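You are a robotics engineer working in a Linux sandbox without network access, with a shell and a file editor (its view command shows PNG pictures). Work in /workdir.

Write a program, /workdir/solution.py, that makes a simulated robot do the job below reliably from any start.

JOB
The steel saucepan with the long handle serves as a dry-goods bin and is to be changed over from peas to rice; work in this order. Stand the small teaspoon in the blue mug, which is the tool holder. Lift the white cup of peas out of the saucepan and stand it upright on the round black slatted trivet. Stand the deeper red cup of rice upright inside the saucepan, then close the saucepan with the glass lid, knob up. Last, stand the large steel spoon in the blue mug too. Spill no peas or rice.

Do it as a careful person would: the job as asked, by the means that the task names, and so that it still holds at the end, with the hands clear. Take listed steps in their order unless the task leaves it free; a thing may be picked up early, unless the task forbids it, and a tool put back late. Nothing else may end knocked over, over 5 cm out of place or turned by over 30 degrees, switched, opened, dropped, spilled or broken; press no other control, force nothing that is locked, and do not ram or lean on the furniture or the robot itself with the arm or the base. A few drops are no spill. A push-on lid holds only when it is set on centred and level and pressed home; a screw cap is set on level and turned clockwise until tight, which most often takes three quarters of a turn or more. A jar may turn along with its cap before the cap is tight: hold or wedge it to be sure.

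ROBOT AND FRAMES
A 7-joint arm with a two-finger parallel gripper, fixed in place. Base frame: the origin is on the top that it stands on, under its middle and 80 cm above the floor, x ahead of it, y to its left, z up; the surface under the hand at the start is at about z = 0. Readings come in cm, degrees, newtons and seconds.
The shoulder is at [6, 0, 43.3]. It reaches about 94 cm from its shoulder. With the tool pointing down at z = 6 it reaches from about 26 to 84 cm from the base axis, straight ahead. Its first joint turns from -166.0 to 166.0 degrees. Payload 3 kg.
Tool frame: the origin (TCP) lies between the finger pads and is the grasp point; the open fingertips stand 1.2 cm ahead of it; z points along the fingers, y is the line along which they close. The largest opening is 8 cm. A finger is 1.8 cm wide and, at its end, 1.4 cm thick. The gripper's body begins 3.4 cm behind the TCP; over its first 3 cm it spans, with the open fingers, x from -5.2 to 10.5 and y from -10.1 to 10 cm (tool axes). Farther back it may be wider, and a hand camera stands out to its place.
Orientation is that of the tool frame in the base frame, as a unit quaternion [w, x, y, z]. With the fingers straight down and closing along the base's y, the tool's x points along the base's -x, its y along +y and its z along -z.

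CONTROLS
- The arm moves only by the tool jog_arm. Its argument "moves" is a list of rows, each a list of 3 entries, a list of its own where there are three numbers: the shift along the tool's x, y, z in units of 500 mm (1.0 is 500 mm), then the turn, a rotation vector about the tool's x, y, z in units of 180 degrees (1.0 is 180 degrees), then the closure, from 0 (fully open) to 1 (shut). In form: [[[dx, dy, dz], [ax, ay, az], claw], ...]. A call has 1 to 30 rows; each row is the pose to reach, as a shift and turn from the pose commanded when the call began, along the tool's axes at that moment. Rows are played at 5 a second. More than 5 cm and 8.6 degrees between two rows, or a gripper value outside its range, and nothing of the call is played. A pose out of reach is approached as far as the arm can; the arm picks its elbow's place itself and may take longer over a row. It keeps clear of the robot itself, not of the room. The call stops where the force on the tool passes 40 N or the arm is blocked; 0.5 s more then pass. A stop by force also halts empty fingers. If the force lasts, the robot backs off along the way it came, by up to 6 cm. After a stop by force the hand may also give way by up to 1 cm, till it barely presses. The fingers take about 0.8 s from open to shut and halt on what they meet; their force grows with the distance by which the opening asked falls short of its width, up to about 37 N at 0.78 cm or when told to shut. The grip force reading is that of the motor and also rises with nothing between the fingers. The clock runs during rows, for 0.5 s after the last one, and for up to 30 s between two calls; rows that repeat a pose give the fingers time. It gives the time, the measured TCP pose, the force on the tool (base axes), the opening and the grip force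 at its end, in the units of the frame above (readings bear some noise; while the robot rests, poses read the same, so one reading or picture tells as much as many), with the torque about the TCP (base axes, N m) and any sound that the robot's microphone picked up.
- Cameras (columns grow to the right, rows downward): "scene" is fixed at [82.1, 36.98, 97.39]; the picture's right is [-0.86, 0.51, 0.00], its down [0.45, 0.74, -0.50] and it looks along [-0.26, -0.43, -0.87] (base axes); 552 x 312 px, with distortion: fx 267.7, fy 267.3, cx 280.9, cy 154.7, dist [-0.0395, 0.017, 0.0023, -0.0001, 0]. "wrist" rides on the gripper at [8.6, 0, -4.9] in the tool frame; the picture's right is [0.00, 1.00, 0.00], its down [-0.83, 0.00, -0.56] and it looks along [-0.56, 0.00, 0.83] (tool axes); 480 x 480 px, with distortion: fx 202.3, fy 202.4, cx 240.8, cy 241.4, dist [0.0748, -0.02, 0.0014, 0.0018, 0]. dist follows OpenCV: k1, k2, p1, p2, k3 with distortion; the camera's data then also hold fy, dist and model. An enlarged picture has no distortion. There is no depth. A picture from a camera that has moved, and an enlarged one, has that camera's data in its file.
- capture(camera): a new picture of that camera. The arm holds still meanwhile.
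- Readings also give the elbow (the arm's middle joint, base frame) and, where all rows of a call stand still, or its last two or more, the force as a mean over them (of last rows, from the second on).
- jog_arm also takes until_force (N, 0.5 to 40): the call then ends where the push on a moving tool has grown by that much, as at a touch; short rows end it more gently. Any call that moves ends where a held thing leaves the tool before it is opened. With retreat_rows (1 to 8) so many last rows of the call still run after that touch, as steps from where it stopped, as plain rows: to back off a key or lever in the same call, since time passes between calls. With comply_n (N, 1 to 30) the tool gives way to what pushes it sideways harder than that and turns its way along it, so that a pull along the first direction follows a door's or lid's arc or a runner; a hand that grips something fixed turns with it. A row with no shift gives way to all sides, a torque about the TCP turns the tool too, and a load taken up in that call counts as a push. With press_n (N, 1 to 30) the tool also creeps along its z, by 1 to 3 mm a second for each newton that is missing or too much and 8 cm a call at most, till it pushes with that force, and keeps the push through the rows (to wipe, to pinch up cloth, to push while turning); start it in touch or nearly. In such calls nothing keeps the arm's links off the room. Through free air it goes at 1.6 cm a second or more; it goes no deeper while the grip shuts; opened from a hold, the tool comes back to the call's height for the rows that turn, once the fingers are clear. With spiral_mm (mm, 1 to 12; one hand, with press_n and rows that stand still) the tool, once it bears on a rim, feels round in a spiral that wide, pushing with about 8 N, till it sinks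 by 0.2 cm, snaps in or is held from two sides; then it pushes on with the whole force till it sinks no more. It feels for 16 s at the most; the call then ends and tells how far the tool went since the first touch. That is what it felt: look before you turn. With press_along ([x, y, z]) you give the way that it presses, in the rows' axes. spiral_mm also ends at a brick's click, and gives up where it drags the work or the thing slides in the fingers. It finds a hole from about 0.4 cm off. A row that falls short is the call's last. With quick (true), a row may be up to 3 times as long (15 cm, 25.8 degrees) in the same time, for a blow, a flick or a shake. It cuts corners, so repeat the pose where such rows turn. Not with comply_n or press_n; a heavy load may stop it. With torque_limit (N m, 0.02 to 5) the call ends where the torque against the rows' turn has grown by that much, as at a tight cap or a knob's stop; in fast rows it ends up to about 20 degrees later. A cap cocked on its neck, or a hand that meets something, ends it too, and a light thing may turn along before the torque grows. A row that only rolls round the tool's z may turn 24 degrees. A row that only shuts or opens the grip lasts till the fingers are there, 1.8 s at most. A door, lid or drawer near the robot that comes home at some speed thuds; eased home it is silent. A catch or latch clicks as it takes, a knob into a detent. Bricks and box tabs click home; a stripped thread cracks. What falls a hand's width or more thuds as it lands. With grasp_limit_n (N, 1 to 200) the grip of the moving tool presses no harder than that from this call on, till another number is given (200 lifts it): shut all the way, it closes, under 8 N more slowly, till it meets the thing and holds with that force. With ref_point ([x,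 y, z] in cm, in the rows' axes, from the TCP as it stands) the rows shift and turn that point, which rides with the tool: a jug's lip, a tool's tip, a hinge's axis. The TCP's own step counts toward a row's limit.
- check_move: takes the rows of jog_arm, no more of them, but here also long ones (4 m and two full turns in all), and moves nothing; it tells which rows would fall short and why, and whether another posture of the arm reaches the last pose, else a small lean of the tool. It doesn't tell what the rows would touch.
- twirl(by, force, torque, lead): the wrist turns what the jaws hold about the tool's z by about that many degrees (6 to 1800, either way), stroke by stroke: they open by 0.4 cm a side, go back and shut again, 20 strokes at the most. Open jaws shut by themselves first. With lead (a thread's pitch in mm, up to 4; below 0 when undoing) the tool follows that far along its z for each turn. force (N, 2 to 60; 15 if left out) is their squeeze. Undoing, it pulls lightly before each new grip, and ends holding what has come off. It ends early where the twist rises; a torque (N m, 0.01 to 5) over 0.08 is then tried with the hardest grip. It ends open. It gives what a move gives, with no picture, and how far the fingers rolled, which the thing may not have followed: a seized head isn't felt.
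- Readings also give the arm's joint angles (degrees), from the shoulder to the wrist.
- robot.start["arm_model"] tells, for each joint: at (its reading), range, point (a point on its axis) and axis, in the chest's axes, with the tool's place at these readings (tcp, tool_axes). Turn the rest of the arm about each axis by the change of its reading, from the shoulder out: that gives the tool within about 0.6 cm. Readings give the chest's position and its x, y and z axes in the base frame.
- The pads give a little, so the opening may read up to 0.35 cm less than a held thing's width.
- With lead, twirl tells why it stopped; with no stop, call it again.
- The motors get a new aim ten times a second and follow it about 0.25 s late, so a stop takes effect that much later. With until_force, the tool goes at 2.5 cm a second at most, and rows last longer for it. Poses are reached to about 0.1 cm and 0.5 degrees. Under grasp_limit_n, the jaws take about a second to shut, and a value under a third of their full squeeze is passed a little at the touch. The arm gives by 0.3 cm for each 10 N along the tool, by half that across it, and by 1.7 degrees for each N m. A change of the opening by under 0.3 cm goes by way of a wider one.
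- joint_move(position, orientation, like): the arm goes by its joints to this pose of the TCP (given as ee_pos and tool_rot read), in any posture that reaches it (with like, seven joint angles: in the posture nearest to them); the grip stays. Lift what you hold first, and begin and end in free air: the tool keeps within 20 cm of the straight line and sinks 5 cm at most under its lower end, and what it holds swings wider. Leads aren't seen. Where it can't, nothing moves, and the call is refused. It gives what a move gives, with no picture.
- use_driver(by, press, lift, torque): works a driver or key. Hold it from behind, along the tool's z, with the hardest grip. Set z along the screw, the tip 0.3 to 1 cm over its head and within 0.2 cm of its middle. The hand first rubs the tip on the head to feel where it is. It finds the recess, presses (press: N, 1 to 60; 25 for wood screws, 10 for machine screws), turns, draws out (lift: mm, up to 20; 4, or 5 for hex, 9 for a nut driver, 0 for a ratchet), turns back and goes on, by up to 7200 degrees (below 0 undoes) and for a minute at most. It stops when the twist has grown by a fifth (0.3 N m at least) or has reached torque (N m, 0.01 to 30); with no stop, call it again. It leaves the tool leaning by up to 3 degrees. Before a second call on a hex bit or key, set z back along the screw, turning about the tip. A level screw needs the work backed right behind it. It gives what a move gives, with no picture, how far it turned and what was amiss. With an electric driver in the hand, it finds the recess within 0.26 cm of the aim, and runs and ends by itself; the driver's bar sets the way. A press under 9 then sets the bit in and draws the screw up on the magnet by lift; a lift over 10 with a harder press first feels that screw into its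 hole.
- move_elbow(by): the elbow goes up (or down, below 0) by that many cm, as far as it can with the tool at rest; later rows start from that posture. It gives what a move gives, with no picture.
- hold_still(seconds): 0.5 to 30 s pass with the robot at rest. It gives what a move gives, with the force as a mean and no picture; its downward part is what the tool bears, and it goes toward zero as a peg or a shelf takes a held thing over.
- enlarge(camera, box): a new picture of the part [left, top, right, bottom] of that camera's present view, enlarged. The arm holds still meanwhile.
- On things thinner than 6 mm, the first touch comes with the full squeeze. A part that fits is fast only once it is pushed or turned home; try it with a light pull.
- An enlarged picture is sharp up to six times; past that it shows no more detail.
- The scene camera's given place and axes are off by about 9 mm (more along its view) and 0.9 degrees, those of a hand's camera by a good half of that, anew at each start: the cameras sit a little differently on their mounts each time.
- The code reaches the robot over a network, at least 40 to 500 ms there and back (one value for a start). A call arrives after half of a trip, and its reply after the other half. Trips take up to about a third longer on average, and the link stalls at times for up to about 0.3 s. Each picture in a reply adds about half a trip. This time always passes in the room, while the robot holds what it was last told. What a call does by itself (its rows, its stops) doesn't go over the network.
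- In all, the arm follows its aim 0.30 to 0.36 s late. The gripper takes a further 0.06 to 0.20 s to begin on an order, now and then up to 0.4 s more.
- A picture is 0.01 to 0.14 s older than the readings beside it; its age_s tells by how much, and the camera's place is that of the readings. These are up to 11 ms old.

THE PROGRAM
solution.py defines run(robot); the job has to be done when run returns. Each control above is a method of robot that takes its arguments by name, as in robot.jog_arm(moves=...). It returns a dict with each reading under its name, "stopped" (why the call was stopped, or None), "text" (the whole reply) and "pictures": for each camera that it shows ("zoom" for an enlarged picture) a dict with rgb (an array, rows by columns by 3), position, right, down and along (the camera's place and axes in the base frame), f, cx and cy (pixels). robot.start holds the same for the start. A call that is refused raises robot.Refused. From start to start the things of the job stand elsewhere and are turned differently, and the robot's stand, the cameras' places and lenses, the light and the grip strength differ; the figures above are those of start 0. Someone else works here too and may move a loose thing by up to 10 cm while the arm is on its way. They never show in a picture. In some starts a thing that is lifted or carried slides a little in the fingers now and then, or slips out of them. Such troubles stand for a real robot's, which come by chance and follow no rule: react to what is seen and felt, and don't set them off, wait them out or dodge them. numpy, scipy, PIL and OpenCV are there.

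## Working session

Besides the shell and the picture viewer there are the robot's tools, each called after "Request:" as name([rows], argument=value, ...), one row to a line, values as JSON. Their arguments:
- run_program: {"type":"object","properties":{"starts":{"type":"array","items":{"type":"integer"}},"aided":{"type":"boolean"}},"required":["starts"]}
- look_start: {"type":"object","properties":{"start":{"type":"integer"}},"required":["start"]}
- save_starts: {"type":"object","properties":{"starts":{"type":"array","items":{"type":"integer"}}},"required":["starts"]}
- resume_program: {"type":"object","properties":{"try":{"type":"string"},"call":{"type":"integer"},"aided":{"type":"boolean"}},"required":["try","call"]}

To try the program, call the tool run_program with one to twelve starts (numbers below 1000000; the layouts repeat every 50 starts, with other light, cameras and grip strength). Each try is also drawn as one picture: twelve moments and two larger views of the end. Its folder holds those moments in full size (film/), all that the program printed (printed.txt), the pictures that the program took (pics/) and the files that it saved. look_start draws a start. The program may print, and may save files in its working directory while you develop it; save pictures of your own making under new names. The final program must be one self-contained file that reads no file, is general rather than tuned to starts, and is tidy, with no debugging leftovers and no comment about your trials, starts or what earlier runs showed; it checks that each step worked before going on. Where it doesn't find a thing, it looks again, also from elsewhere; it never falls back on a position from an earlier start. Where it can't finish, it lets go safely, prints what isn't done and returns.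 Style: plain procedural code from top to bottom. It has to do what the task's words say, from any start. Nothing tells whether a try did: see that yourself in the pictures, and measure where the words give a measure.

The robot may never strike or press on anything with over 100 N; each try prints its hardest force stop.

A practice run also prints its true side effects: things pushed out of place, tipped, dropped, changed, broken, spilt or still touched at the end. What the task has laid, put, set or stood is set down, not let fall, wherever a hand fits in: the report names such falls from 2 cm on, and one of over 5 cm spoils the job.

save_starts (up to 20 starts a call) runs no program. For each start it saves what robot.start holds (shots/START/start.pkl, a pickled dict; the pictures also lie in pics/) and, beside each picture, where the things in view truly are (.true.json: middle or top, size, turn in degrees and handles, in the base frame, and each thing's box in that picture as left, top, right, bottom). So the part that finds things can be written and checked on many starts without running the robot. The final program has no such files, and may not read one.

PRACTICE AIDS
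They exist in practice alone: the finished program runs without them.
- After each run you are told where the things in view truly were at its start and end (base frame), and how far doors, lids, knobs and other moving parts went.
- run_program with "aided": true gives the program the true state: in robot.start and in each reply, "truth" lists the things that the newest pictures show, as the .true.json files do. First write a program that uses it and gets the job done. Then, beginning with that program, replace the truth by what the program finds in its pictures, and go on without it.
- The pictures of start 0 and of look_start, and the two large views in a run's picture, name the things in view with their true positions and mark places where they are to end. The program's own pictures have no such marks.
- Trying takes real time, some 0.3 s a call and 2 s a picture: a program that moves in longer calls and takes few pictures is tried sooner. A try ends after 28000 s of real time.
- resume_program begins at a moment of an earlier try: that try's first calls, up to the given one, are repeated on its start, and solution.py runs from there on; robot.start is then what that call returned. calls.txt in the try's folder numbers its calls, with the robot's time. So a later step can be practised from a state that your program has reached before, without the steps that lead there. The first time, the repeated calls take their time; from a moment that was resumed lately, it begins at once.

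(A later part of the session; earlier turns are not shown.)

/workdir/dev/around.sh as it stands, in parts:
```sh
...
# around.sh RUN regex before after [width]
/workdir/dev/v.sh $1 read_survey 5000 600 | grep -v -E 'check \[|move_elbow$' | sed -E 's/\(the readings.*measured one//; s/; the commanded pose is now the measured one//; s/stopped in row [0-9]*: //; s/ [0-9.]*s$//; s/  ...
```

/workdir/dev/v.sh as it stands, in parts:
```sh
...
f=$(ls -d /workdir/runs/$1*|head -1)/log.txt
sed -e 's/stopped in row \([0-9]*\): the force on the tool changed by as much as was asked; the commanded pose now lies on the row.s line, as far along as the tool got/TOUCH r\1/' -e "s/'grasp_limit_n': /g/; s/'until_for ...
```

```bash
cd /workdir; sed -n '300,545p' runs/071_start65/log.txt | sed 's/the commanded pose.*got//; s/(the readings.*one//; s/the commanded pose is now the measured one//; s/the force on the tool changed by as much as was asked//' | grep -v "capture$\|move_elbow$\|overlook" | cut -c1-200
```

```text
244 lower<take_spoon {'until_force': 5} [38.24, 7.06, 2.4] F [-0.3, -0.7, -0.1] w 0.0 f28.0    
   * search ('large spoon', [43.43, 7.28, 0.0, 3.82], 0.36) 1.4s
246 touch<pinch_lightly {'until_force': 3} [38.11, 7.27, 1.96] F [0.2, -0.2, 1.4] w 0.0 f28.1  stopped in row 6: ;    spoon([43.2,7.7,0.9],3.0,0)
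247 pinch_lightly<take_spoon  [38.13, 7.29, 2.58] F [0.0, 0.2, -1.0] w 0.0 f27.9    
248 pinch_lightly<take_spoon  [38.14, 7.3, 2.58] F [-0.1, -0.2, 0.5] w 2.4     
249 touch<pinch_lightly {'until_force': 2} [38.04, 7.22, 1.22] F [0.4, -0.5, 0.6] w 2.4   stopped in row 12: ;   
250 pinch_lightly<take_spoon  [38.04, 7.22, 1.23] F [0.1, -0.3, 0.1] w 1.16 f2.1    
251 take_spoon<stand_spoon  [38.09, 7.28, 13.74] F [0.1, -0.2, 0.2] w 1.12      spoon([43.2,7.5,0.9],4.0,0)
252 back_off  [38.17, 7.36, 19.81] F [0.5, 0.0, -0.2] w 1.12     
253 back_off {'grasp_limit_n': 200} [38.37, 7.38, 25.9] F [0.8, 0.2, -0.2] w 8.01     
   * plan_pinch [[38.1, 7.2, 1.2, 181.9, 0.0, 0.0]] 0.2s
   * plan_pinch [[38.1, 7.2, 1.2, 181.9, 0.0, 0.0]] 0.2s
256 travel<line_up  [38.24, 7.17, 11.13] F [0.1, -1.0, -0.7] w 8.01     
   * search ('large spoon', [43.28, 7.4, 0.0, 3.62], 0.57) 1.3s
   * search ('large spoon', [47.73, 7.88, 1.86, 4.57], 0.45) 1.3s
   * plan_pinch [[38.0, 7.1, 1.2, 183.6, 0.0, 0.0]] 1.2s
260 travel<line_up  [37.88, 6.95, 11.13] F [0.3, -0.8, 0.0] w 8.01     
261 take_spoon<stand_spoon {'grasp_limit_n': 200} [38.02, 7.05, 11.25] F [-1.1, -0.4, -0.1] w 0.0 f26.2    
262 lower<take_spoon {'until_force': 5} [38.03, 6.97, 2.4] F [0.0, -0.2, -0.1] w 0.0 f26.2    
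   * search ('large spoon', [43.33, 7.43, 0.0, 3.43], 0.45) 1.3s
264 touch<pinch_lightly {'until_force': 3} [38.0, 7.0, 1.93] F [0.8, -0.3, 0.5] w 0.0 f25.4  stopped in row 5: ;   
265 pinch_lightly<take_spoon  [37.88, 7.09, 2.59] F [0.3, -0.2, 0.3] w 0.0 f25.7    
266 pinch_lightly<take_spoon  [37.88, 7.09, 2.59] F [-0.2, 0.1, 0.4] w 2.4     
267 touch<pinch_lightly {'until_force': 2} [38.01, 7.06, 1.23] F [-0.1, 0.3, 0.6] w 2.4   stopped in row 13: ;   
268 pinch_lightly<take_spoon  [37.92, 7.06, 1.24] F [-0.6, -0.1, 0.4] w 1.15 f1.5    
269 pinch_lightly<take_spoon  [37.92, 7.06, 1.24] F [-0.3, 0.2, -0.3] w 2.18     
270 pinch_lightly<take_spoon  [37.92, 7.06, 1.24] F [0.4, -0.3, -0.6] w 1.16 f1.2    
271 pinch_lightly<take_spoon  [37.92, 7.05, 1.24] F [0.0, 0.6, -0.2] w 2.06     
272 pinch_lightly<take_spoon  [37.92, 7.05, 1.24] F [-0.2, -0.1, 0.7] w 1.15 f2.6    
273 take_spoon<stand_spoon  [37.92, 7.05, 3.52] F [0.7, 0.3, -0.4] w 1.07   stopped in row 5: the held thing left the tool;    spoon([42.9,7.3,0.9],2.0,0)
274 back_off  [37.96, 6.98, 9.5] F [0.4, 0.5, 1.1] w 1.07     
275 back_off {'grasp_limit_n': 200} [37.89, 7.41, 15.42] F [-0.1, 0.6, -0.8] w 8.01     
   * plan_pinch [[38.0, 7.1, 1.2, 183.6, 0.0, 0.0]] 0.2s
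   * plan_pinch [[38.0, 7.1, 1.2, 183.6, 0.0, 0.0]] 0.2s
278 travel<line_up  [38.05, 6.81, 11.18] F [1.1, -0.4, 0.4] w 8.01     
   * search ('large spoon', [43.0, 7.28, 0.0, 2.31], 0.58) 1.4s
   * search ('large spoon', [47.58, 7.15, 1.86, 0.57], 0.45) 1.5s
   * plan_pinch [[37.7, 7.1, 1.2, 182.3, 0.0, 0.0]] 1.4s
282 travel<line_up  [37.73, 7.06, 11.2] F [0.0, 0.4, -0.2] w 8.01     
283 take_spoon<stand_spoon {'grasp_limit_n': 200} [37.72, 6.96, 11.29] F [-0.6, -0.1, 0.2] w 0.0 f27.8    
284 lower<take_spoon {'until_force': 5} [37.55, 7.17, 2.22] F [0.6, -0.6, -0.5] w 0.0 f27.5    
   * search ('large spoon', [43.13, 7.3, 0.0, 2.25], 0.42) 1.5s
286 touch<pinch_lightly {'until_force': 3} [37.65, 7.09, 1.96] F [0.7, 0.6, 0.4] w 0.0 f27.8  stopped in row 5: ;   
287 pinch_lightly<take_spoon  [37.61, 6.98, 2.5] F [-0.8, -0.3, 0.5] w 0.0 f28.4    
288 pinch_lightly<take_spoon  [37.62, 6.99, 2.51] F [-0.4, 0.0, 0.0] w 2.39     
289 touch<pinch_lightly {'until_force': 2} [37.72, 7.06, 1.22] F [-0.6, -0.1, 0.6] w 2.39   stopped in row 12: ;   
290 pinch_lightly<take_spoon  [37.76, 7.15, 1.25] F [-0.3, 0.2, -0.4] w 1.13 f1.5    
291 pinch_lightly<take_spoon  [37.75, 7.15, 1.24] F [0.0, -0.2, -0.3] w 2.16     
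292 pinch_lightly<take_spoon  [37.76, 7.13, 1.24] F [0.4, -0.4, 0.0] w 2.13   stopped in row 4: the held thing left the tool;   
293 pinch_lightly<take_spoon  [37.76, 7.14, 1.24] F [0.0, 0.0, 0.7] w 2.09     
294 pinch_lightly<take_spoon  [37.76, 7.15, 1.24] F [-0.2, 0.3, -0.2] w 1.14 f3.2    
295 take_spoon<stand_spoon  [37.74, 7.17, 3.21] F [-0.7, 0.1, 0.1] w 1.06   stopped in row 5: the held thing left the tool;    spoon([42.7,7.6,0.9],4.0,0)
296 back_off  [37.68, 7.1, 9.3] F [0.2, 0.0, -0.1] w 1.06     
297 back_off {'grasp_limit_n': 200} [37.6, 7.14, 15.26] F [-0.2, -0.3, 0.4] w 8.01     
   * plan_pinch [[37.7, 7.1, 1.2, 182.3, 0.0, 0.0]] 0.2s
   * plan_pinch [[37.7, 7.1, 1.2, 182.3, 0.0, 0.0]] 0.2s
300 travel<line_up  [37.76, 7.11, 11.21] F [-0.1, -0.3, 0.6] w 8.01     
   * search ('large spoon', [42.9, 7.6, 0.0, 4.01], 0.54) 1.4s
   * search ('large spoon', [47.5, 7.65, 1.86, 3.24], 0.46) 2.3s
   * plan_pinch [[37.6, 7.2, 1.2, 184.0, 0.0, 0.0]] 1.4s
304 travel<line_up  [37.66, 7.28, 11.2] F [-0.2, -0.2, 0.2] w 8.01     
305 take_spoon<stand_spoon {'grasp_limit_n': 200} [37.64, 7.25, 11.15] F [0.8, 0.6, 0.1] w 0.0 f28.1    
306 lower<take_spoon {'until_force': 5} [37.67, 7.13, 2.32] F [-0.6, -0.1, 1.1] w 0.0 f28.5    
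   * search ('large spoon', [42.85, 7.6, 0.0, 4.2], 0.44) 1.4s
308 touch<pinch_lightly {'until_force': 3} [37.65, 7.23, 1.98] F [-0.5, 0.6, 1.2] w 0.0 f28.6  stopped in row 4: ;   
309 pinch_lightly<take_spoon  [37.55, 7.24, 2.64] F [0.2, 1.1, -0.3] w 0.0 f27.8    
310 pinch_lightly<take_spoon  [37.55, 7.24, 2.64] F [-0.6, 0.9, 0.8] w 2.38     
311 touch<pinch_lightly {'until_force': 2} [37.61, 7.17, 1.26] F [0.3, -0.5, -0.1] w 2.38   stopped in row 12: ;   
312 pinch_lightly<take_spoon  [37.61, 7.29, 1.25] F [-0.1, 0.2, -0.2] w 1.15 f2.3    
313 take_spoon<stand_spoon  [37.87, 7.19, 13.72] F [0.0, -0.4, -0.2] w 1.09      spoon([42.6,7.4,0.9],3.0,0)
314 back_off  [37.65, 7.33, 19.77] F [-1.2, -0.7, -0.3] w 1.09     
315 back_off {'grasp_limit_n': 200} [37.77, 7.44, 25.71] F [0.3, -0.6, 0.1] w 8.0     
316 travel<review  [43.24, -1.47, 42.92] F [0.1, 0.7, -0.1] w 8.0     
317 travel<review  [49.16, -9.7, 43.2] F [0.1, 0.5, 0.2] w 8.0  J[-84, -43, 62, 135, 39, 73, -33]   
   * search ('rice cup', [47.01, -19.45, 0.5, 0.0], 0.41) 0.1s
   * search ('pea cup', [27.17, 6.04, 1.8, 0.0], 0.65) 0.1s
   * search ('mug', [63.77, -21.27, 0.0, 84.0], 0.7) 0.1s
   * search ('saucepan', [47.03, -18.75, 0.0, 0.0], 0.59) 0.1s
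   * search ('lid', [47.03, -18.65, 9.1, 0.0], 0.62) 0.2s
   * search ('trivet', [26.87, 6.09, 0.0, 0.0], 0.48) 0.2s
   * search ('large spoon', [42.83, 7.48, 0.0, 3.06], 0.38) 1.7s
   * plan_pinch [[37.6, 7.2, 1.2, 184.0, 0.0, 0.0]] 1.2s
   * plan_pinch [[37.6, 7.2, 1.2, 184.0, 0.0, 0.0]] 0.9s
331 travel<line_up  [37.77, 7.23, 17.27] F [-0.2, 0.4, 0.0] w 8.0     
332 travel<line_up  [37.65, 7.25, 11.21] F [-0.6, 0.5, 0.2] w 8.0     
   * search ('large spoon', [42.65, 7.38, 0.0, 3.07], 0.56) 1.6s
   * search ('large spoon', [42.6, 7.33, 1.86, 2.31], 0.42) 1.4s
   * plan_pinch None 0.0s
   * plan_pinch None 0.0s
336 travel<look_around_for  [45.21, 8.42, 29.26] F [0.8, 0.1, 0.3] w 8.0  J[-44, -23, 65, 155, 6, 36, -94]   
337 travel<look_around_for  [54.95, 9.89, 29.59] F [0.2, 0.1, -0.3] w 8.0  J[-116, -47, 115, 100, 30, 100, -25]   
   * search ('large spoon', [42.9, 7.45, 0.0, 2.88], 0.58) 2.1s
   * search ('large spoon', [42.63, 7.43, 1.86, 3.07], 0.48) 2.4s
340 back_off  [54.88, 9.78, 35.56] F [0.1, 0.9, -0.9] w 8.0     
341 back_off {'grasp_limit_n': 200} [54.88, 9.78, 35.56] F [-0.2, 0.3, -0.3] w 8.0     
342 straighten_arm  [54.93, 9.63, 40.24] F [-0.1, -0.3, -0.5] w 8.0     
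343 joint_move
   * plan_pinch [[37.6, 7.2, 1.2, 182.9, 0.0, 0.0]] 0.9s
   * plan_pinch [[37.6, 7.2, 1.2, 182.9, 0.0, 0.0]] 0.2s
346 travel<line_up  [38.23, 6.83, 41.92] F [0.2, 0.0, 0.7] w 8.0     
347 travel<line_up  [37.52, 7.04, 11.37] F [-0.1, 0.2, -0.3] w 8.0     
   * search ('large spoon', [42.65, 7.38, 0.0, 2.88], 0.53) 1.4s
   * search ('large spoon', [47.35, 7.8, 1.86, 4.0], 0.43) 1.4s
   * plan_pinch None 0.0s
   * plan_pinch None 0.0s
351 travel<look_around_for  [44.96, 8.25, 29.56] F [-0.3, 0.5, -1.0] w 8.0     
352 travel<look_around_for  [55.04, 9.86, 29.37] F [-0.1, -0.4, -0.3] w 8.0     
   * search ('large spoon', [42.9, 7.43, 0.0, 3.07], 0.59) 3.2s
   * search ('large spoon', [42.93, 7.45, 1.86, 2.5], 0.48) 2.1s
355 back_off  [55.05, 9.76, 35.48] F [-0.3, 0.5, -0.8] w 8.0     
356 back_off {'grasp_limit_n': 200} [55.06, 9.77, 35.47] F [0.8, 0.8, 0.3] w 8.0     
   * plan_pinch [[37.6, 7.1, 1.2, 183.1, 0.0, 0.0]] 0.3s
   * plan_pinch [[37.6, 7.1, 1.2, 183.1, 0.0, 0.0]] 0.3s
359 travel<line_up  [44.61, 8.4, 35.3] F [0.0, -0.1, 0.7] w 8.0     
360 travel<line_up  [37.86, 7.1, 16.83] F [-0.2, -0.6, 0.2] w 8.0     
361 travel<line_up  [37.43, 7.09, 11.02] F [-0.6, 0.1, -0.7] w 8.0     
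   * search ('large spoon', [42.7, 7.38, 0.0, 3.06], 0.53) 1.5s
   * search ('large spoon', [47.38, 7.28, 1.86, 1.0], 0.47) 1.4s
   * plan_pinch None 0.0s
365 travel<line_up  [37.42, 7.01, 11.15] F [-0.4, 0.1, -0.4] w 8.0     
366 take_spoon<stand_spoon {'grasp_limit_n': 200} [37.36, 7.11, 11.15] F [-0.1, -0.1, -0.3] w 0.01 f26.4    
367 lower<take_spoon {'until_force': 5} [37.55, 7.23, 2.3] F [1.0, -0.3, -0.1] w 0.01 f26.7    
   * search ('large spoon', [42.8, 7.38, 0.0, 3.18], 0.43) 1.5s
369 touch<pinch_lightly {'until_force': 3} [37.43, 7.12, 1.94] F [0.7, -0.3, 0.6] w 0.01 f26.5  stopped in row 6: ;    spoon([42.7,7.4,0.9],3.0,3)
370 pinch_lightly<take_spoon  [37.39, 7.11, 2.61] F [-0.9, -0.1, -1.1] w 0.01 f26.7    
371 pinch_lightly<take_spoon  [37.39, 7.11, 2.61] F [0.4, 0.2, 0.2] w 2.4     
372 touch<pinch_lightly {'until_force': 2} [37.38, 7.05, 1.24] F [0.4, 0.0, -0.5] w 2.4   stopped in row 12: ;   
373 pinch_lightly<take_spoon  [37.38, 7.06, 1.25] F [0.5, 0.5, 0.3] w 1.15 f2.1    
374 take_spoon<stand_spoon  [37.4, 7.19, 13.64] F [-0.4, 0.5, 0.4] w 1.12      spoon([42.6,7.1,0.9],3.0,17)
375 back_off  [37.59, 7.15, 19.68] F [0.3, 0.1, 0.1] w 1.12     
376 back_off {'grasp_limit_n': 200} [37.34, 7.06, 25.68] F [-0.4, -0.4, 0.1] w 7.94     
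377 straighten_arm  [46.81, 9.37, 40.04] F [-0.1, -0.3, 0.1] w 7.94     
378 joint_move
   * plan_pinch None 0.0s
   * plan_slide [[48.9, 7.7, 2.6, 3.1, 0.0, 0.0], [52.8, 8.5, 2.6, 3.1, 0.0, 0.0]] 1.4s
   * plan_slide_to_pinch [[48.9, 7.7, 2.6, 3.1, 0.0, 0.0], [52.8, 8.5, 2.6, 3.1, 0.0, 0.0]] 1.5s
380 travel<line_up  [48.86, 7.82, 12.53] F [-0.2, -0.3, 0.0] w 7.94     
   * search ('large spoon', [42.75, 7.1, 0.0, 2.5], 0.57) 1.5s
   * search ('large spoon', [43.25, 7.05, 1.86, 1.56], 0.55) 1.5s
   * plan_slide [[48.9, 7.4, 2.6, 2.5, 0.0, 0.0], [52.9, 8.1, 2.6, 2.5, 0.0, 0.0]] 2.3s
   * plan_slide_to_pinch [[48.9, 7.4, 2.6, 2.5, 0.0, 0.0], [52.9, 8.1, 2.6, 2.5, 0.0, 0.0]] 2.4s
384 travel<line_up  [48.96, 7.36, 12.62] F [0.8, -0.2, 0.5] w 7.94     
385 drag<take_spoon {'grasp_limit_n': 200} [48.94, 7.28, 12.71] F [-0.7, 0.0, -0.5] w 0.01 f26.4    
386 lower<drag {'until_force': 5} [48.95, 7.38, 3.8] F [-0.6, -0.3, 0.5] w 0.01 f26.4    
   * search ('large spoon', [42.88, 7.0, 0.0, 1.75], 0.41) 1.5s
388 touch<drag {'until_force': 2} [48.92, 7.29, 2.02] F [0.9, -0.3, 0.9] w 0.01 f26.5     spoon([42.6,7.2,0.9],3.0,13)
389 withdraw<drag  [48.83, 7.27, 5.04] F [-0.5, -0.8, 0.8] w 0.01 f26.0     spoon([42.6,7.1,0.9],3.0,17)
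390 withdraw<drag  [49.01, 7.2, 12.77] F [0.7, -0.5, 0.9] w 7.93     
   * search ('large spoon', [42.73, 7.05, 0.0, 3.06], 0.57) 1.9s
   * search ('large spoon', [43.4, 7.1, 1.86, 2.88], 0.56) 1.4s
   * plan_pinch None 0.0s
   * plan_slide [[48.9, 7.4, 2.6, 3.1, 0.0, 0.0], [52.9, 8.1, 2.6, 3.1, 0.0, 0.0]] 2.0s
   * plan_slide_to_pinch [[48.9, 7.4, 2.6, 3.1, 0.0, 0.0], [52.9, 8.1, 2.6, 3.1, 0.0, 0.0]] 2.1s
393 travel<line_up  [48.87, 7.44, 12.68] F [0.3, -0.5, 0.6] w 7.93     
   * search ('large spoon', [42.68, 7.08, 0.0, 2.14], 0.57) 1.5s
   * search ('large spoon', [43.28, 7.1, 1.86, 1.94], 0.54) 1.3s
   * plan_slide [[48.9, 7.3, 2.6, 2.1, 0.0, 0.0], [52.8, 8.1, 2.6, 2.1, 0.0, 0.0]] 2.0s
   * plan_slide_to_pinch [[48.9, 7.3, 2.6, 2.1, 0.0, 0.0], [52.8, 8.1, 2.6, 2.1, 0.0, 0.0]] 2.0s
396 travel<line_up  [48.84, 7.36, 12.61] F [-0.9, -0.6, 0.4] w 7.93     
397 drag<take_spoon {'grasp_limit_n': 200} [48.9, 7.27, 12.64] F [0.3, 0.6, 0.4] w 0.01 f27.8    
398 lower<drag {'until_force': 5} [48.99, 7.37, 4.09] F [-0.6, -0.9, 0.1] w 0.01 f28.3    
   * search ('large spoon', [42.88, 7.05, 0.0, 2.07], 0.42) 1.3s
400 touch<drag {'until_force': 2} [48.81, 7.26, 2.03] F [0.9, -0.5, 0.1] w 0.01 f28.3  stopped in row 16: ;    spoon([42.6,7.2,0.9],3.0,14)
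401 drag<take_spoon {'press_n': 4} [48.81, 7.26, 2.02] F [-1.0, -0.3, 6.0] w 0.01 f28.4    
402 drag<take_spoon {'press_n': 4} [52.8, 8.07, 2.0] F [-2.8, -1.5, 6.8] w 0.01 f28.2     spoon([46.5,8.0,0.9],3.0,14)
403 withdraw<drag  [52.92, 8.15, 4.85] F [-0.2, 0.4, -0.2] w 0.01 f28.0     spoon([46.5,8.0,0.9],3.0,17)
404 withdraw<drag  [52.9, 8.17, 12.73] F [-0.1, 0.3, 0.5] w 8.0     
   * search ('large spoon', [46.64, 7.96, 0.0, 2.12], 0.6) 1.4s
   * search ('large spoon', [47.24, 7.93, 1.86, 1.94], 0.57) 1.6s
   * plan_pinch [[41.3, 7.8, 1.2, 182.1, 0.0, 0.0]] 1.3s
   * plan_pinch [[41.3, 7.8, 1.2, 182.1, 0.0, 0.0]] 0.2s
408 travel<line_up  [44.94, 7.88, 12.88] F [0.1, 0.6, -0.4] w 8.0     
409 travel<line_up  [41.18, 7.79, 11.16] F [0.6, 0.4, 0.1] w 8.0     
   * search ('large spoon', [46.62, 7.91, 0.0, 1.7], 0.64) 1.4s
   * search ('large spoon', [47.94, 7.88, 1.86, 1.32], 0.51) 2.0s
   * plan_pinch [[41.3, 7.8, 1.2, 181.7, 0.0, 0.0]] 1.3s
413 travel<line_up  [41.32, 7.8, 11.16] F [0.4, 0.1, 0.6] w 8.0     
414 take_spoon<stand_spoon {'grasp_limit_n': 200} [41.3, 7.74, 11.23] F [0.1, 0.3, 1.1] w 0.0 f27.1    
415 lower<take_spoon {'until_force': 5} [41.49, 7.81, 2.18] F [-1.1, 0.5, -0.7] w 0.0 f27.9    
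   * search ('large spoon', [46.65, 7.86, 0.0, 2.32], 0.34) 1.4s
417 touch<pinch_lightly {'until_force': 3} [41.43, 7.74, 1.97] F [0.4, 0.9, 0.1] w 0.0 f27.8  stopped in row 5: ;    spoon([46.5,8.1,0.9],4.0,4)
418 pinch_lightly<take_spoon  [41.37, 7.68, 2.65] F [0.6, 0.0, 0.0] w 0.0 f28.1     spoon([46.5,8.2,0.9],4.0,0)
419 pinch_lightly<take_spoon  [41.39, 7.67, 2.66] F [-0.7, -0.3, -0.6] w 2.42     
420 touch<pinch_lightly {'until_force': 2} [41.35, 7.7, 1.24] F [0.8, -0.5, 1.6] w 2.4   stopped in row 12: ;   
421 pinch_lightly<take_spoon  [41.34, 7.72, 1.24] F [-0.5, 0.0, -0.2] w 1.16 f1.8    
422 pinch_lightly<take_spoon  [41.34, 7.72, 1.24] F [-0.5, 0.2, 0.4] w 2.19     
423 pinch_lightly<take_spoon  [41.33, 7.72, 1.24] F [0.9, 0.7, -0.3] w 1.1 f2.2     spoon([46.5,8.0,0.9],2.0,0)
424 take_spoon<stand_spoon  [41.3, 7.75, 13.55] F [-0.1, -0.5, -0.1] w 1.1 f2.9     spoon([44.2,7.9,7.8],2.0,57)
425 grip<tighten {'grasp_limit_n': 10} [41.3, 7.75, 13.55] F [-0.4, 0.0, 0.1] w 1.1 f9.3    
426 grip<tighten {'grasp_limit_n': 200} [41.3, 7.75, 13.55] F [-0.7, 0.1, -1.3] w 1.04     
427 take_spoon<stand_spoon  [41.1, 7.77, 15.53] F [-0.4, 0.1, -0.5] w 1.04      spoon([44.0,7.9,9.8],2.0,57)
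   * plan_into_mug [[63.2, -20.4, 32.7, -20.2, 37.9, 0.0], [63.2, -20.4, 15.5, -20.2, 37.9, 0.0], [63.2, -20.4, 14.0, -20.2, 37.9, 0.0]] 0.4s
429 travel<line_up  [47.78, -3.29, 32.8] F [-0.2, -0.9, -0.4] w 1.03      spoon([47.8,-4.0,26.4],-86.0,78)
430 travel<line_up  [55.64, -17.68, 32.54] F [-0.4, 0.1, -0.8] w 1.03  J[-107, -29, 96, 141, 101, 17, -76]    spoon([57.2,-18.3,26.3],-22.0,99)
   * search ('mug', [63.87, -21.25, 0.0, 84.0], 0.57) 0.0s
   * plan_into_mug [[63.3, -20.4, 32.7, -20.2, 37.9, 0.0], [63.3, -20.4, 15.5, -20.2, 37.9, 0.0], [63.3, -20.4, 14.0, -20.2, 37.9, 0.0]] 0.4s
434 travel<line_up  [55.82, -17.63, 32.68] F [0.4, 0.3, -1.2] w 1.03  J[-116, -14, 107, 139, 99, 4, -81]    spoon([57.4,-18.2,26.4],-22.0,99)
435 stand_spoon  [63.08, -20.5, 32.53] F [-0.1, -0.1, 0.2] w 1.03      spoon([64.6,-21.1,26.3],-21.0,99)
436 touch<lower_into_mug {'until_force': 2} [63.53, -20.39, 24.74] F [0.1, 0.1, -1.3] w 1.02      spoon([65.0,-20.9,18.8],-22.0,98)
437 touch<lower_into_mug {'until_force': 2} [63.26, -20.48, 20.03] F [0.3, -0.1, -0.7] w 1.02   stopped in row 15: ;    teaspoon([65.5,-22.3,7.0],153.0,67) spoon([64.0,-20.7,14.1],15.0,90)
438 lower_into_mug<stand_spoon  [63.23, -20.45, 32.72] F [0.6, 0.2, 0.9] w 1.02      spoon([64.0,-20.7,26.8],14.0,90)
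   * plan_lay_down [[62.6, 0.1, 12.4, -30.1, -8.0, 0.0], [62.6, 0.1, 1.2, -30.1, 0.0, 0.0]] 1.3s
```

```bash
cd /workdir; cat > /tmp/a.py <<'E'
import json,sys,numpy as np
from scipy.spatial.transform import Rotation as R
run=sys.argv[1]
for l in open(f'runs/{run}/joints.txt'):
    n,ch,p,q,j,e=json.loads(l)
    if ch.startswith('pinch_lightly<take') or ch.startswith('take_spoon<') or ch.startswith('touch<pinch'):
        M=R.from_quat([*q[1:],q[0]]).as_matrix()
        print(n,ch[:22],p,'tilt x %.2f y %.2f'%(np.degrees(np.arcsin(M[2,0])),np.degrees(np.arcsin(M[2,1]))),'yaw %.1f'%np.degrees(np.arctan2(-M[1,0],-M[0,0])),np.round(j).astype(int).tolist())
E
python3 /tmp/a.py 071_start65 | sed -n '1,90p'
```

```text
40 take_spoon<stand_spoon [51.25, 2.42, 11.2] tilt x 0.13 y 0.34 yaw -3.8 [22, 27, -14, 142, 30, 13, -16]
43 touch<pinch_lightly [51.2, 2.6, 1.88] tilt x -0.23 y 0.01 yaw -3.9 [12, 44, -2, 134, 35, 3, -21]
44 pinch_lightly<take_spo [51.16, 2.57, 2.45] tilt x -0.23 y 0.01 yaw -3.9 [12, 42, -3, 135, 35, 3, -20]
45 pinch_lightly<take_spo [51.16, 2.57, 2.44] tilt x -0.23 y 0.01 yaw -3.9 [12, 42, -3, 135, 35, 3, -20]
46 touch<pinch_lightly [51.15, 2.43, 1.25] tilt x -0.23 y 0.01 yaw -3.9 [11, 45, -2, 134, 35, 2, -21]
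47 pinch_lightly<take_spo [51.12, 2.44, 1.24] tilt x -0.23 y 0.01 yaw -3.9 [11, 45, -2, 134, 35, 2, -21]
48 take_spoon<stand_spoon [51.14, 2.39, 10.56] tilt x -0.23 y 0.01 yaw -3.9 [21, 28, -12, 142, 30, 12, -15]
51 take_spoon<stand_spoon [51.14, 2.33, 12.58] tilt x -0.23 y 0.01 yaw -3.8 [24, 25, -16, 143, 27, 14, -13]
160 take_spoon<stand_spoon [51.48, 9.5, 11.16] tilt x 0.32 y -0.37 yaw -7.3 [-6, 28, 14, 140, -27, 15, 39]
163 touch<pinch_lightly [51.54, 9.46, 1.96] tilt x -0.23 y 0.01 yaw -7.3 [3, 44, 3, 132, -32, 4, 44]
164 pinch_lightly<take_spo [51.53, 9.33, 2.62] tilt x -0.23 y 0.01 yaw -7.3 [2, 43, 4, 133, -31, 5, 43]
165 pinch_lightly<take_spo [51.53, 9.33, 2.61] tilt x -0.11 y 0.01 yaw -7.3 [2, 43, 4, 133, -31, 5, 43]
166 touch<pinch_lightly [51.44, 9.65, 1.24] tilt x -0.11 y 0.01 yaw -7.3 [4, 45, 3, 132, -31, 4, 44]
167 pinch_lightly<take_spo [51.44, 9.65, 1.24] tilt x -0.11 y 0.01 yaw -7.3 [4, 45, 3, 132, -31, 4, 44]
168 take_spoon<stand_spoon [51.53, 9.64, 13.78] tilt x 0.35 y 0.09 yaw -7.3 [-9, 24, 17, 141, -23, 17, 36]
171 take_spoon<stand_spoon [51.46, 9.66, 15.82] tilt x 0.35 y 0.09 yaw -7.3 [-11, 20, 20, 142, -20, 20, 33]
187 take_spoon<stand_spoon [38.46, 7.35, 11.19] tilt x 0.11 y -0.12 yaw 179.4 [2, 20, 0, 160, -46, 0, -131]
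190 touch<pinch_lightly [38.43, 7.36, 1.95] tilt x 0.00 y 0.34 yaw 179.4 [24, 43, -18, 151, -45, -17, -126]
191 pinch_lightly<take_spo [38.49, 7.48, 2.47] tilt x -0.11 y 0.34 yaw 179.4 [23, 42, -18, 152, -45, -16, -126]
192 pinch_lightly<take_spo [38.49, 7.47, 2.47] tilt x 0.00 y 0.00 yaw 179.7 [23, 42, -18, 151, -46, -17, -126]
193 touch<pinch_lightly [38.5, 7.22, 1.24] tilt x 0.00 y 0.00 yaw 179.7 [24, 45, -18, 150, -45, -18, -126]
194 pinch_lightly<take_spo [38.6, 7.17, 1.25] tilt x 0.00 y 0.00 yaw 179.7 [24, 45, -18, 150, -45, -18, -126]
195 pinch_lightly<take_spo [38.6, 7.18, 1.25] tilt x 0.00 y 0.00 yaw 179.7 [24, 45, -18, 150, -45, -18, -126]
196 pinch_lightly<take_spo [38.58, 7.19, 1.27] tilt x -0.11 y 0.00 yaw 179.8 [23, 45, -18, 150, -45, -18, -126]
197 take_spoon<stand_spoon [38.53, 7.11, 13.62] tilt x -0.11 y 0.00 yaw 179.8 [-12, 14, 14, 163, -41, 5, -138]
207 take_spoon<stand_spoon [38.68, 7.39, 11.32] tilt x -0.22 y -0.24 yaw -176.7 [8, 19, -1, 163, -21, -1, -155]
210 touch<pinch_lightly [38.82, 7.36, 2.01] tilt x 0.23 y -0.11 yaw -177.3 [17, 41, -8, 154, -20, -16, -152]
211 pinch_lightly<take_spo [38.89, 7.35, 2.64] tilt x 0.23 y -0.11 yaw -177.3 [17, 40, -8, 154, -20, -15, -152]
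212 pinch_lightly<take_spo [38.89, 7.35, 2.64] tilt x 0.23 y -0.11 yaw -176.7 [17, 40, -8, 154, -21, -15, -153]
213 touch<pinch_lightly [38.66, 7.3, 1.23] tilt x -0.23 y 0.11 yaw -177.1 [17, 43, -8, 153, -20, -16, -152]
214 pinch_lightly<take_spo [38.57, 7.31, 1.25] tilt x -0.23 y 0.22 yaw -177.1 [18, 43, -8, 153, -20, -16, -152]
215 pinch_lightly<take_spo [38.57, 7.31, 1.25] tilt x -0.23 y 0.22 yaw -177.1 [18, 43, -8, 153, -20, -16, -152]
216 pinch_lightly<take_spo [38.57, 7.31, 1.24] tilt x -0.23 y 0.22 yaw -177.1 [18, 43, -8, 153, -20, -16, -152]
217 pinch_lightly<take_spo [38.57, 7.31, 1.24] tilt x -0.23 y 0.22 yaw -177.1 [18, 43, -8, 153, -20, -16, -152]
218 pinch_lightly<take_spo [38.57, 7.31, 1.24] tilt x -0.23 y 0.22 yaw -177.3 [18, 43, -8, 153, -20, -16, -152]
219 take_spoon<stand_spoon [38.52, 7.31, 3.5] tilt x -0.35 y 0.22 yaw -177.3 [17, 38, -8, 156, -22, -14, -151]
243 take_spoon<stand_spoon [38.09, 7.17, 11.27] tilt x 0.46 y 0.12 yaw -178.4 [12, 18, -3, 164, -17, -3, -156]
246 touch<pinch_lightly [38.11, 7.27, 1.96] tilt x 0.00 y 0.00 yaw -178.1 [17, 41, -7, 155, -17, -16, -154]
247 pinch_lightly<take_spo [38.13, 7.29, 2.58] tilt x 0.00 y 0.00 yaw -178.1 [17, 40, -7, 156, -17, -16, -154]
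248 pinch_lightly<take_spo [38.14, 7.3, 2.58] tilt x 0.00 y 0.00 yaw -178.1 [17, 40, -7, 156, -17, -16, -154]
249 touch<pinch_lightly [38.04, 7.22, 1.22] tilt x 0.00 y 0.00 yaw -178.1 [17, 43, -7, 154, -17, -17, -154]
250 pinch_lightly<take_spo [38.04, 7.22, 1.23] tilt x 0.00 y 0.00 yaw -178.1 [17, 43, -7, 154, -17, -17, -154]
251 take_spoon<stand_spoon [38.09, 7.28, 13.74] tilt x 0.00 y 0.00 yaw -178.1 [3, 12, 4, 166, -21, 2, -154]
261 take_spoon<stand_spoon [38.02, 7.05, 11.25] tilt x -0.34 y -0.12 yaw -176.6 [6, 19, -2, 163, -34, -1, -146]
264 touch<pinch_lightly [38.0, 7.0, 1.93] tilt x 0.11 y 0.00 yaw -176.0 [20, 42, -14, 154, -31, -18, -144]
265 pinch_lightly<take_spo [37.88, 7.09, 2.59] tilt x 0.11 y 0.00 yaw -176.0 [20, 41, -14, 155, -32, -17, -143]
266 pinch_lightly<take_spo [37.88, 7.09, 2.59] tilt x 0.11 y 0.00 yaw -176.4 [20, 41, -14, 155, -31, -17, -143]
267 touch<pinch_lightly [38.01, 7.06, 1.23] tilt x 0.11 y 0.00 yaw -176.4 [21, 44, -14, 153, -31, -18, -143]
268 pinch_lightly<take_spo [37.92, 7.06, 1.24] tilt x 0.11 y 0.00 yaw -176.1 [21, 44, -14, 153, -31, -18, -143]
269 pinch_lightly<take_spo [37.92, 7.06, 1.24] tilt x 0.11 y 0.00 yaw -176.1 [21, 44, -14, 153, -31, -18, -143]
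270 pinch_lightly<take_spo [37.92, 7.06, 1.24] tilt x 0.11 y 0.00 yaw -176.1 [21, 44, -14, 153, -31, -18, -143]
271 pinch_lightly<take_spo [37.92, 7.05, 1.24] tilt x 0.11 y 0.00 yaw -176.1 [21, 44, -14, 153, -31, -18, -143]
272 pinch_lightly<take_spo [37.92, 7.05, 1.24] tilt x 0.11 y 0.00 yaw -176.1 [21, 44, -14, 153, -31, -18, -143]
273 take_spoon<stand_spoon [37.92, 7.05, 3.52] tilt x 0.11 y 0.00 yaw -176.1 [20, 38, -14, 156, -33, -16, -143]
283 take_spoon<stand_spoon [37.72, 6.96, 11.29] tilt x 0.23 y 0.00 yaw -177.7 [6, 19, -4, 162, -43, -2, -138]
286 touch<pinch_lightly [37.65, 7.09, 1.96] tilt x -0.34 y -0.24 yaw -177.7 [22, 43, -17, 153, -39, -18, -134]
287 pinch_lightly<take_spo [37.61, 6.98, 2.5] tilt x -0.34 y -0.12 yaw -177.7 [22, 41, -17, 154, -40, -17, -134]
288 pinch_lightly<take_spo [37.62, 6.99, 2.51] tilt x -0.34 y -0.12 yaw -177.7 [22, 41, -17, 154, -40, -17, -134]
289 touch<pinch_lightly [37.72, 7.06, 1.22] tilt x 0.11 y 0.00 yaw -177.7 [24, 45, -17, 152, -38, -20, -134]
290 pinch_lightly<take_spo [37.76, 7.15, 1.25] tilt x 0.11 y 0.00 yaw -177.7 [24, 45, -17, 152, -38, -20, -134]
291 pinch_lightly<take_spo [37.75, 7.15, 1.24] tilt x 0.11 y 0.00 yaw -177.7 [24, 45, -17, 152, -38, -20, -134]
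292 pinch_lightly<take_spo [37.76, 7.13, 1.24] tilt x 0.11 y 0.00 yaw -177.7 [24, 45, -17, 152, -38, -20, -134]
293 pinch_lightly<take_spo [37.76, 7.14, 1.24] tilt x 0.11 y 0.00 yaw -177.7 [24, 45, -17, 152, -38, -20, -134]
294 pinch_lightly<take_spo [37.76, 7.15, 1.24] tilt x 0.23 y 0.00 yaw -177.7 [24, 45, -17, 152, -38, -20, -134]
295 take_spoon<stand_spoon [37.74, 7.17, 3.21] tilt x 0.11 y 0.00 yaw -177.7 [23, 40, -17, 154, -40, -17, -134]
305 take_spoon<stand_spoon [37.64, 7.25, 11.15] tilt x -0.35 y 0.10 yaw -176.1 [4, 19, -2, 162, -46, -1, -136]
308 touch<pinch_lightly [37.65, 7.23, 1.98] tilt x 0.11 y 0.23 yaw -176.0 [25, 43, -19, 152, -42, -19, -132]
309 pinch_lightly<take_spo [37.55, 7.24, 2.64] tilt x 0.11 y 0.23 yaw -176.0 [25, 42, -19, 153, -43, -18, -132]
310 pinch_lightly<take_spo [37.55, 7.24, 2.64] tilt x 0.11 y 0.23 yaw -176.0 [25, 42, -19, 153, -43, -18, -132]
311 touch<pinch_lightly [37.61, 7.17, 1.26] tilt x 0.11 y 0.23 yaw -176.0 [26, 45, -19, 152, -42, -20, -132]
312 pinch_lightly<take_spo [37.61, 7.29, 1.25] tilt x 0.24 y -0.34 yaw -176.0 [25, 45, -19, 152, -42, -20, -132]
313 take_spoon<stand_spoon [37.87, 7.19, 13.72] tilt x -0.22 y -0.35 yaw -176.0 [-12, 13, 14, 164, -40, 4, -142]
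366 take_spoon<stand_spoon [37.36, 7.11, 11.15] tilt x 0.00 y 0.00 yaw -177.0 [16, 19, 6, 164, 36, -3, -198]
369 touch<pinch_lightly [37.43, 7.12, 1.94] tilt x 0.11 y 0.00 yaw -177.0 [6, 42, 10, 155, 23, -18, -191]
370 pinch_lightly<take_spo [37.39, 7.11, 2.61] tilt x 0.00 y 0.00 yaw -177.0 [7, 40, 10, 156, 23, -17, -191]
371 pinch_lightly<take_spo [37.39, 7.11, 2.61] tilt x 0.00 y 0.00 yaw -177.0 [7, 40, 10, 156, 23, -17, -191]
372 touch<pinch_lightly [37.38, 7.05, 1.24] tilt x 0.00 y 0.00 yaw -177.0 [6, 43, 10, 155, 22, -19, -190]
373 pinch_lightly<take_spo [37.38, 7.06, 1.25] tilt x 0.00 y 0.00 yaw -177.0 [6, 43, 10, 155, 22, -19, -190]
374 take_spoon<stand_spoon [37.4, 7.19, 13.64] tilt x 0.00 y 0.00 yaw -177.0 [21, 12, -2, 167, 21, 2, -186]
414 take_spoon<stand_spoon [41.3, 7.74, 11.23] tilt x -0.11 y -0.00 yaw -178.3 [-18, 23, 17, 154, -58, 8, -126]
417 touch<pinch_lightly [41.43, 7.74, 1.97] tilt x 0.00 y -0.11 yaw -178.3 [16, 44, -16, 137, -88, -11, -89]
418 pinch_lightly<take_spo [41.37, 7.68, 2.65] tilt x 0.00 y 0.00 yaw -178.3 [11, 42, -12, 140, -84, -8, -96]
419 pinch_lightly<take_spo [41.39, 7.67, 2.66] tilt x 0.11 y 0.00 yaw -178.3 [11, 42, -12, 140, -84, -8, -96]
420 touch<pinch_lightly [41.35, 7.7, 1.24] tilt x 0.00 y 0.00 yaw -178.4 [8, 45, -9, 134, -99, -6, -80]
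421 pinch_lightly<take_spo [41.34, 7.72, 1.24] tilt x 0.00 y 0.00 yaw -178.3 [8, 45, -9, 134, -99, -6, -80]
422 pinch_lightly<take_spo [41.34, 7.72, 1.24] tilt x 0.00 y 0.00 yaw -178.3 [8, 45, -9, 134, -99, -6, -80]
423 pinch_lightly<take_spo [41.33, 7.72, 1.24] tilt x 0.00 y 0.00 yaw -178.3 [8, 45, -9, 134, -99, -6, -80]
424 take_spoon<stand_spoon [41.3, 7.75, 13.55] tilt x 0.00 y 0.00 yaw -178.3 [-24, 18, 25, 157, -48, 10, -134]
427 take_spoon<stand_spoon [41.1, 7.77, 15.53] tilt x 0.00 y 0.00 yaw -178.3 [-31, 13, 34, 160, -39, 12, -141]
457 take_spoon<stand_spoon [63.12, -0.09, 11.16] tilt x 0.06 y 0.22 yaw 150.3 [-153, -41, 155, 118, 35, 29, -174]
```

```bash
cd /workdir; sed -n '545,700p' runs/071_start65/log.txt | sed 's/the commanded pose.*got//; s/(the readings.*one//; s/the commanded pose is now the measured one//; s/the force on the tool changed by as much as was asked//' | grep -v "capture$\|move_elbow$\|overlook" | cut -c1-220
```

```text
   * plan_lay_down [[62.6, 0.1, 12.4, -30.1, -8.0, 0.0], [62.6, 0.1, 1.2, -30.1, 0.0, 0.0]] 1.3s
440 travel<lay_down  [62.56, -0.05, 15.21] F [0.1, -0.2, -0.7] w 1.02  J[-126, -55, 122, 113, 61, 59, -8]    spoon([59.5,1.8,10.5],150.0,45)
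441 move_elbow spoon([59.8,1.6,10.1],150.0,51)
442 touch<lay_down {'until_force': 4} [62.47, 0.01, 12.45] F [0.1, 0.2, -0.3] w 1.02      spoon([59.7,1.6,7.3],151.0,51)
443 grip<lay_down {'grasp_limit_n': 1} [62.48, 0.0, 12.45] F [-0.6, -0.4, -0.3] w 1.09 f3.4    
444 lay_down<stand_spoon {'until_force': 10} [62.58, 0.13, 1.56] F [0.4, -0.4, -0.1] w 1.08 f3.0     spoon([58.6,2.4,1.0],150.0,4)
445 release<lay_down {'grasp_limit_n': 200} [62.57, 0.13, 1.55] F [-0.1, -1.0, -0.5] w 2.29     
446 withdraw<lay_down  [62.65, 0.05, 4.71] F [0.4, 0.6, 0.2] w 2.29     
447 withdraw<lay_down  [62.39, 0.22, 12.65] F [-0.2, -0.6, 0.3] w 7.99     
   * search ('large spoon', [58.53, 2.44, 0.0, 150.3], 0.71) 1.4s
   * search ('large spoon', [57.3, 3.24, 1.86, 149.57], 0.54) 1.5s
   * plan_pinch [[63.1, -0.2, 1.2, 150.3, 0.0, 0.0]] 1.8s
   * plan_pinch [[63.1, -0.2, 1.2, 150.3, 0.0, 0.0]] 0.3s
451 travel<line_up  [63.13, -0.26, 12.57] F [0.4, 0.9, -0.3] w 7.99  J[-136, -47, 137, 117, 53, 38, -127]   
452 travel<line_up  [63.19, -0.18, 11.33] F [-0.9, 1.2, 0.5] w 7.99  J[-139, -47, 141, 116, 52, 36, -184]   
   * search ('large spoon', [58.48, 2.41, 0.0, 150.32], 0.63) 1.4s
   * search ('large spoon', [57.26, 3.11, 1.86, 150.5], 0.41) 1.5s
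   * plan_pinch [[63.1, -0.2, 1.2, 150.3, 0.0, 0.0]] 1.3s
456 travel<line_up  [62.97, -0.23, 11.14] F [0.4, 0.0, 0.2] w 7.99  J[-156, -40, 158, 119, 32, 28, -172]   
457 take_spoon<stand_spoon {'grasp_limit_n': 200} [63.12, -0.09, 11.16] F [0.4, -0.7, 0.1] w 0.01 f27.5    
458 lower<take_spoon {'until_force': 5} [63.06, -0.29, 2.38] F [0.2, -1.2, 0.0] w 0.01 f27.8    
   * search ('large spoon', [61.68, 5.64, 0.0, 120.75], 0.32) 1.3s
460 touch<pinch_lightly {'until_force': 3} [63.03, -0.2, 1.94] F [-1.2, -0.4, 1.4] w 0.01 f27.3  stopped in row 5: ;   
461 pinch_lightly<take_spoon  [63.05, -0.24, 2.62] F [-0.3, -0.5, 0.5] w 0.01 f27.8     spoon([58.5,2.4,0.9],150.0,0)
462 pinch_lightly<take_spoon  [63.05, -0.23, 2.6] F [0.4, 1.1, 0.2] w 2.41     
463 touch<pinch_lightly {'until_force': 2} [63.07, -0.25, 1.24] F [0.6, -0.8, 0.6] w 2.41   stopped in row 12: ;   
464 pinch_lightly<take_spoon  [63.07, -0.25, 1.24] F [-0.3, 0.9, 0.7] w 1.14 f1.6     spoon([58.5,2.4,0.9],150.0,2)
465 pinch_lightly<take_spoon  [63.06, -0.25, 1.24] F [0.3, 0.2, 0.1] w 2.12      spoon([58.5,2.4,0.9],150.0,4)
466 pinch_lightly<take_spoon  [63.07, -0.25, 1.24] F [0.4, 0.4, 0.3] w 1.17 f3.0    
467 take_spoon<stand_spoon  [63.05, -0.28, 13.5] F [-1.3, -0.1, -0.5] w 1.17 f2.9     spoon([60.4,1.2,7.7],151.0,56)
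468 grip<tighten {'grasp_limit_n': 10} [63.05, -0.28, 13.49] F [-0.3, 1.4, 0.4] w 1.11 f9.4    
469 grip<tighten {'grasp_limit_n': 200} [63.05, -0.28, 13.49] F [1.0, -0.4, -0.6] w 1.08     
470 take_spoon<stand_spoon  [63.05, -0.26, 15.51] F [-0.1, 0.0, -0.4] w 1.08      spoon([60.4,1.2,9.7],151.0,56)
471 check ['plan_into_mug'] would fall short: row 5, 6, 7, 8, 9 (row 5: joint 1, 7 at its end (1 is at the shoulder); short by 1.5 cm and 3.0 degrees; another posture of the arm reaches the last pos
   * plan_into_mug [[62.0, -20.7, 32.5, 144.8, -41.9, 0.0], [62.0, -20.7, 15.3, 144.8, -41.9, 0.0], [62.0, -20.7, 13.8, 144.8, -41.9, 0.0]] 0.7s
473 travel<line_up  [62.07, -20.5, 32.72] F [0.1, -0.2, -0.9] w 1.08  J[-150, -18, 139, 137, 41, -12, -194]    spoon([63.4,-21.5,26.4],-37.0,99)
   * search ('mug', [63.75, -21.22, 0.0, 84.0], 0.74) 0.0s
476 check ['plan_into_mug'] would fall short: row 5, 6 (row 5: joint 1, 6 at its end (1 is at the shoulder); short by 8.7 cm and 1.0 degrees; another posture of the arm reaches the last pose)
   * plan_into_mug [[61.8, -20.6, 32.5, 144.8, -41.9, 0.0], [61.8, -20.6, 15.3, 144.8, -41.9, 0.0], [61.8, -20.6, 13.8, 144.8, -41.9, 0.0]] 0.7s
478 travel<line_up  [61.82, -20.75, 32.47] F [0.5, 0.4, -0.8] w 1.08  J[-152, -18, 141, 138, 40, -12, -193]    spoon([63.1,-21.7,26.1],-37.0,99)
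479 stand_spoon  [61.74, -20.65, 32.46] F [-0.5, -0.2, -0.5] w 1.08     
480 touch<lower_into_mug {'until_force': 2} [61.68, -20.7, 24.64] F [0.9, -0.6, -0.6] w 1.08      spoon([62.9,-21.7,18.3],-38.0,98)
481 touch<lower_into_mug {'until_force': 2} [61.88, -20.67, 20.0] F [0.7, 0.5, 0.5] w 1.08   stopped in row 14: ;    teaspoon([65.8,-21.9,7.0],162.0,66) spoon([62.9,-21.5,13.7],-41.0,96)
482 lower_into_mug<stand_spoon  [61.93, -20.54, 32.5] F [-0.1, 0.0, -0.6] w 1.08      spoon([63.0,-21.4,26.1],-42.0,96)
483 check ['plan_into_mug'] would fall short: row 2, 3, 5, 6 (row 2: joint 1 at its end (1 is at the shoulder); short by 0.1 cm and 4.0 degrees; another posture of the arm reaches the last pose)
   * plan_into_mug [[62.2, -20.1, 32.5, 144.8, -41.9, 0.0], [62.2, -20.1, 15.3, 144.8, -41.9, 0.0], [62.2, -20.1, 13.8, 144.8, -41.9, 0.0]] 1.1s
485 check ['plan_into_mug'] would fall short: row 2, 3, 5, 6 (row 2: joint 1 at its end (1 is at the shoulder); short by 0.1 cm and 4.0 degrees; another posture of the arm reaches the last pose)
   * plan_into_mug [[62.2, -20.1, 32.5, 144.8, -41.9, 0.0], [62.2, -20.1, 15.3, 144.8, -41.9, 0.0], [62.2, -20.1, 13.8, 144.8, -41.9, 0.0]] 0.6s
487 travel<line_up  [62.34, -20.04, 32.54] F [0.5, -0.2, 0.1] w 1.08  J[-143, -20, 120, 139, -23, -11, -136]    spoon([63.3,-20.8,26.2],-43.0,95)
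   * search ('mug', [63.75, -21.22, 0.0, 84.0], 0.77) 0.0s
489 check ['plan_into_mug'] would fall short: row 2, 5, 6 (row 2: joint 1 at its end (1 is at the shoulder); short by 0.2 cm and 4.0 degrees; another posture of the arm reaches the last pose)
   * plan_into_mug [[62.2, -20.1, 32.5, 144.8, -41.9, 0.0], [62.2, -20.1, 15.3, 144.8, -41.9, 0.0], [62.2, -20.1, 13.8, 144.8, -41.9, 0.0]] 0.7s
491 travel<line_up  [62.18, -20.14, 32.41] F [-0.4, -0.9, -0.9] w 1.08  J[-143, -21, 120, 140, -22, -12, -136]   
492 stand_spoon  [62.24, -20.0, 32.51] F [0.5, 0.1, -0.4] w 1.08     
493 touch<lower_into_mug {'until_force': 2} [62.11, -20.27, 24.77] F [-0.1, -0.4, -0.3] w 1.08      spoon([63.1,-21.1,18.4],-44.0,95)
494 touch<lower_into_mug {'until_force': 2} [62.29, -20.07, 17.23] F [0.2, -0.4, -1.3] w 1.08      teaspoon([65.9,-22.0,7.1],162.0,68) spoon([63.2,-20.8,10.9],-42.0,95)
495 touch<lower_into_mug {'until_force': 2} [62.27, -20.09, 16.5] F [0.6, 0.1, 0.7] w 1.08   stopped in row 4: ;    teaspoon([66.0,-22.3,7.2],157.0,71) spoon([63.2,-20.8,10.2],-42.0,94)
   * search ('mug', [63.72, -21.27, 0.0, 84.0], 0.73) 0.0s
497 release<stand_spoon {'grasp_limit_n': 200} [62.26, -20.09, 16.5] F [1.1, 0.8, 0.4] w 2.94      teaspoon([65.8,-22.1,7.1],159.0,67) spoon([65.9,-23.0,8.2],142.0,55)
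498 withdraw<stand_spoon  [59.86, -18.5, 19.26] F [0.6, 0.3, 0.4] w 2.94     
499 withdraw<stand_spoon  [59.96, -18.39, 27.42] F [0.6, 0.7, 0.0] w 7.93     
   * search ('large spoon', [67.45, -24.27, 0.0, 141.94], 0.46) 1.6s
   * search ('large spoon', [67.45, -24.37, 1.86, 140.82], 0.42) 1.6s
```

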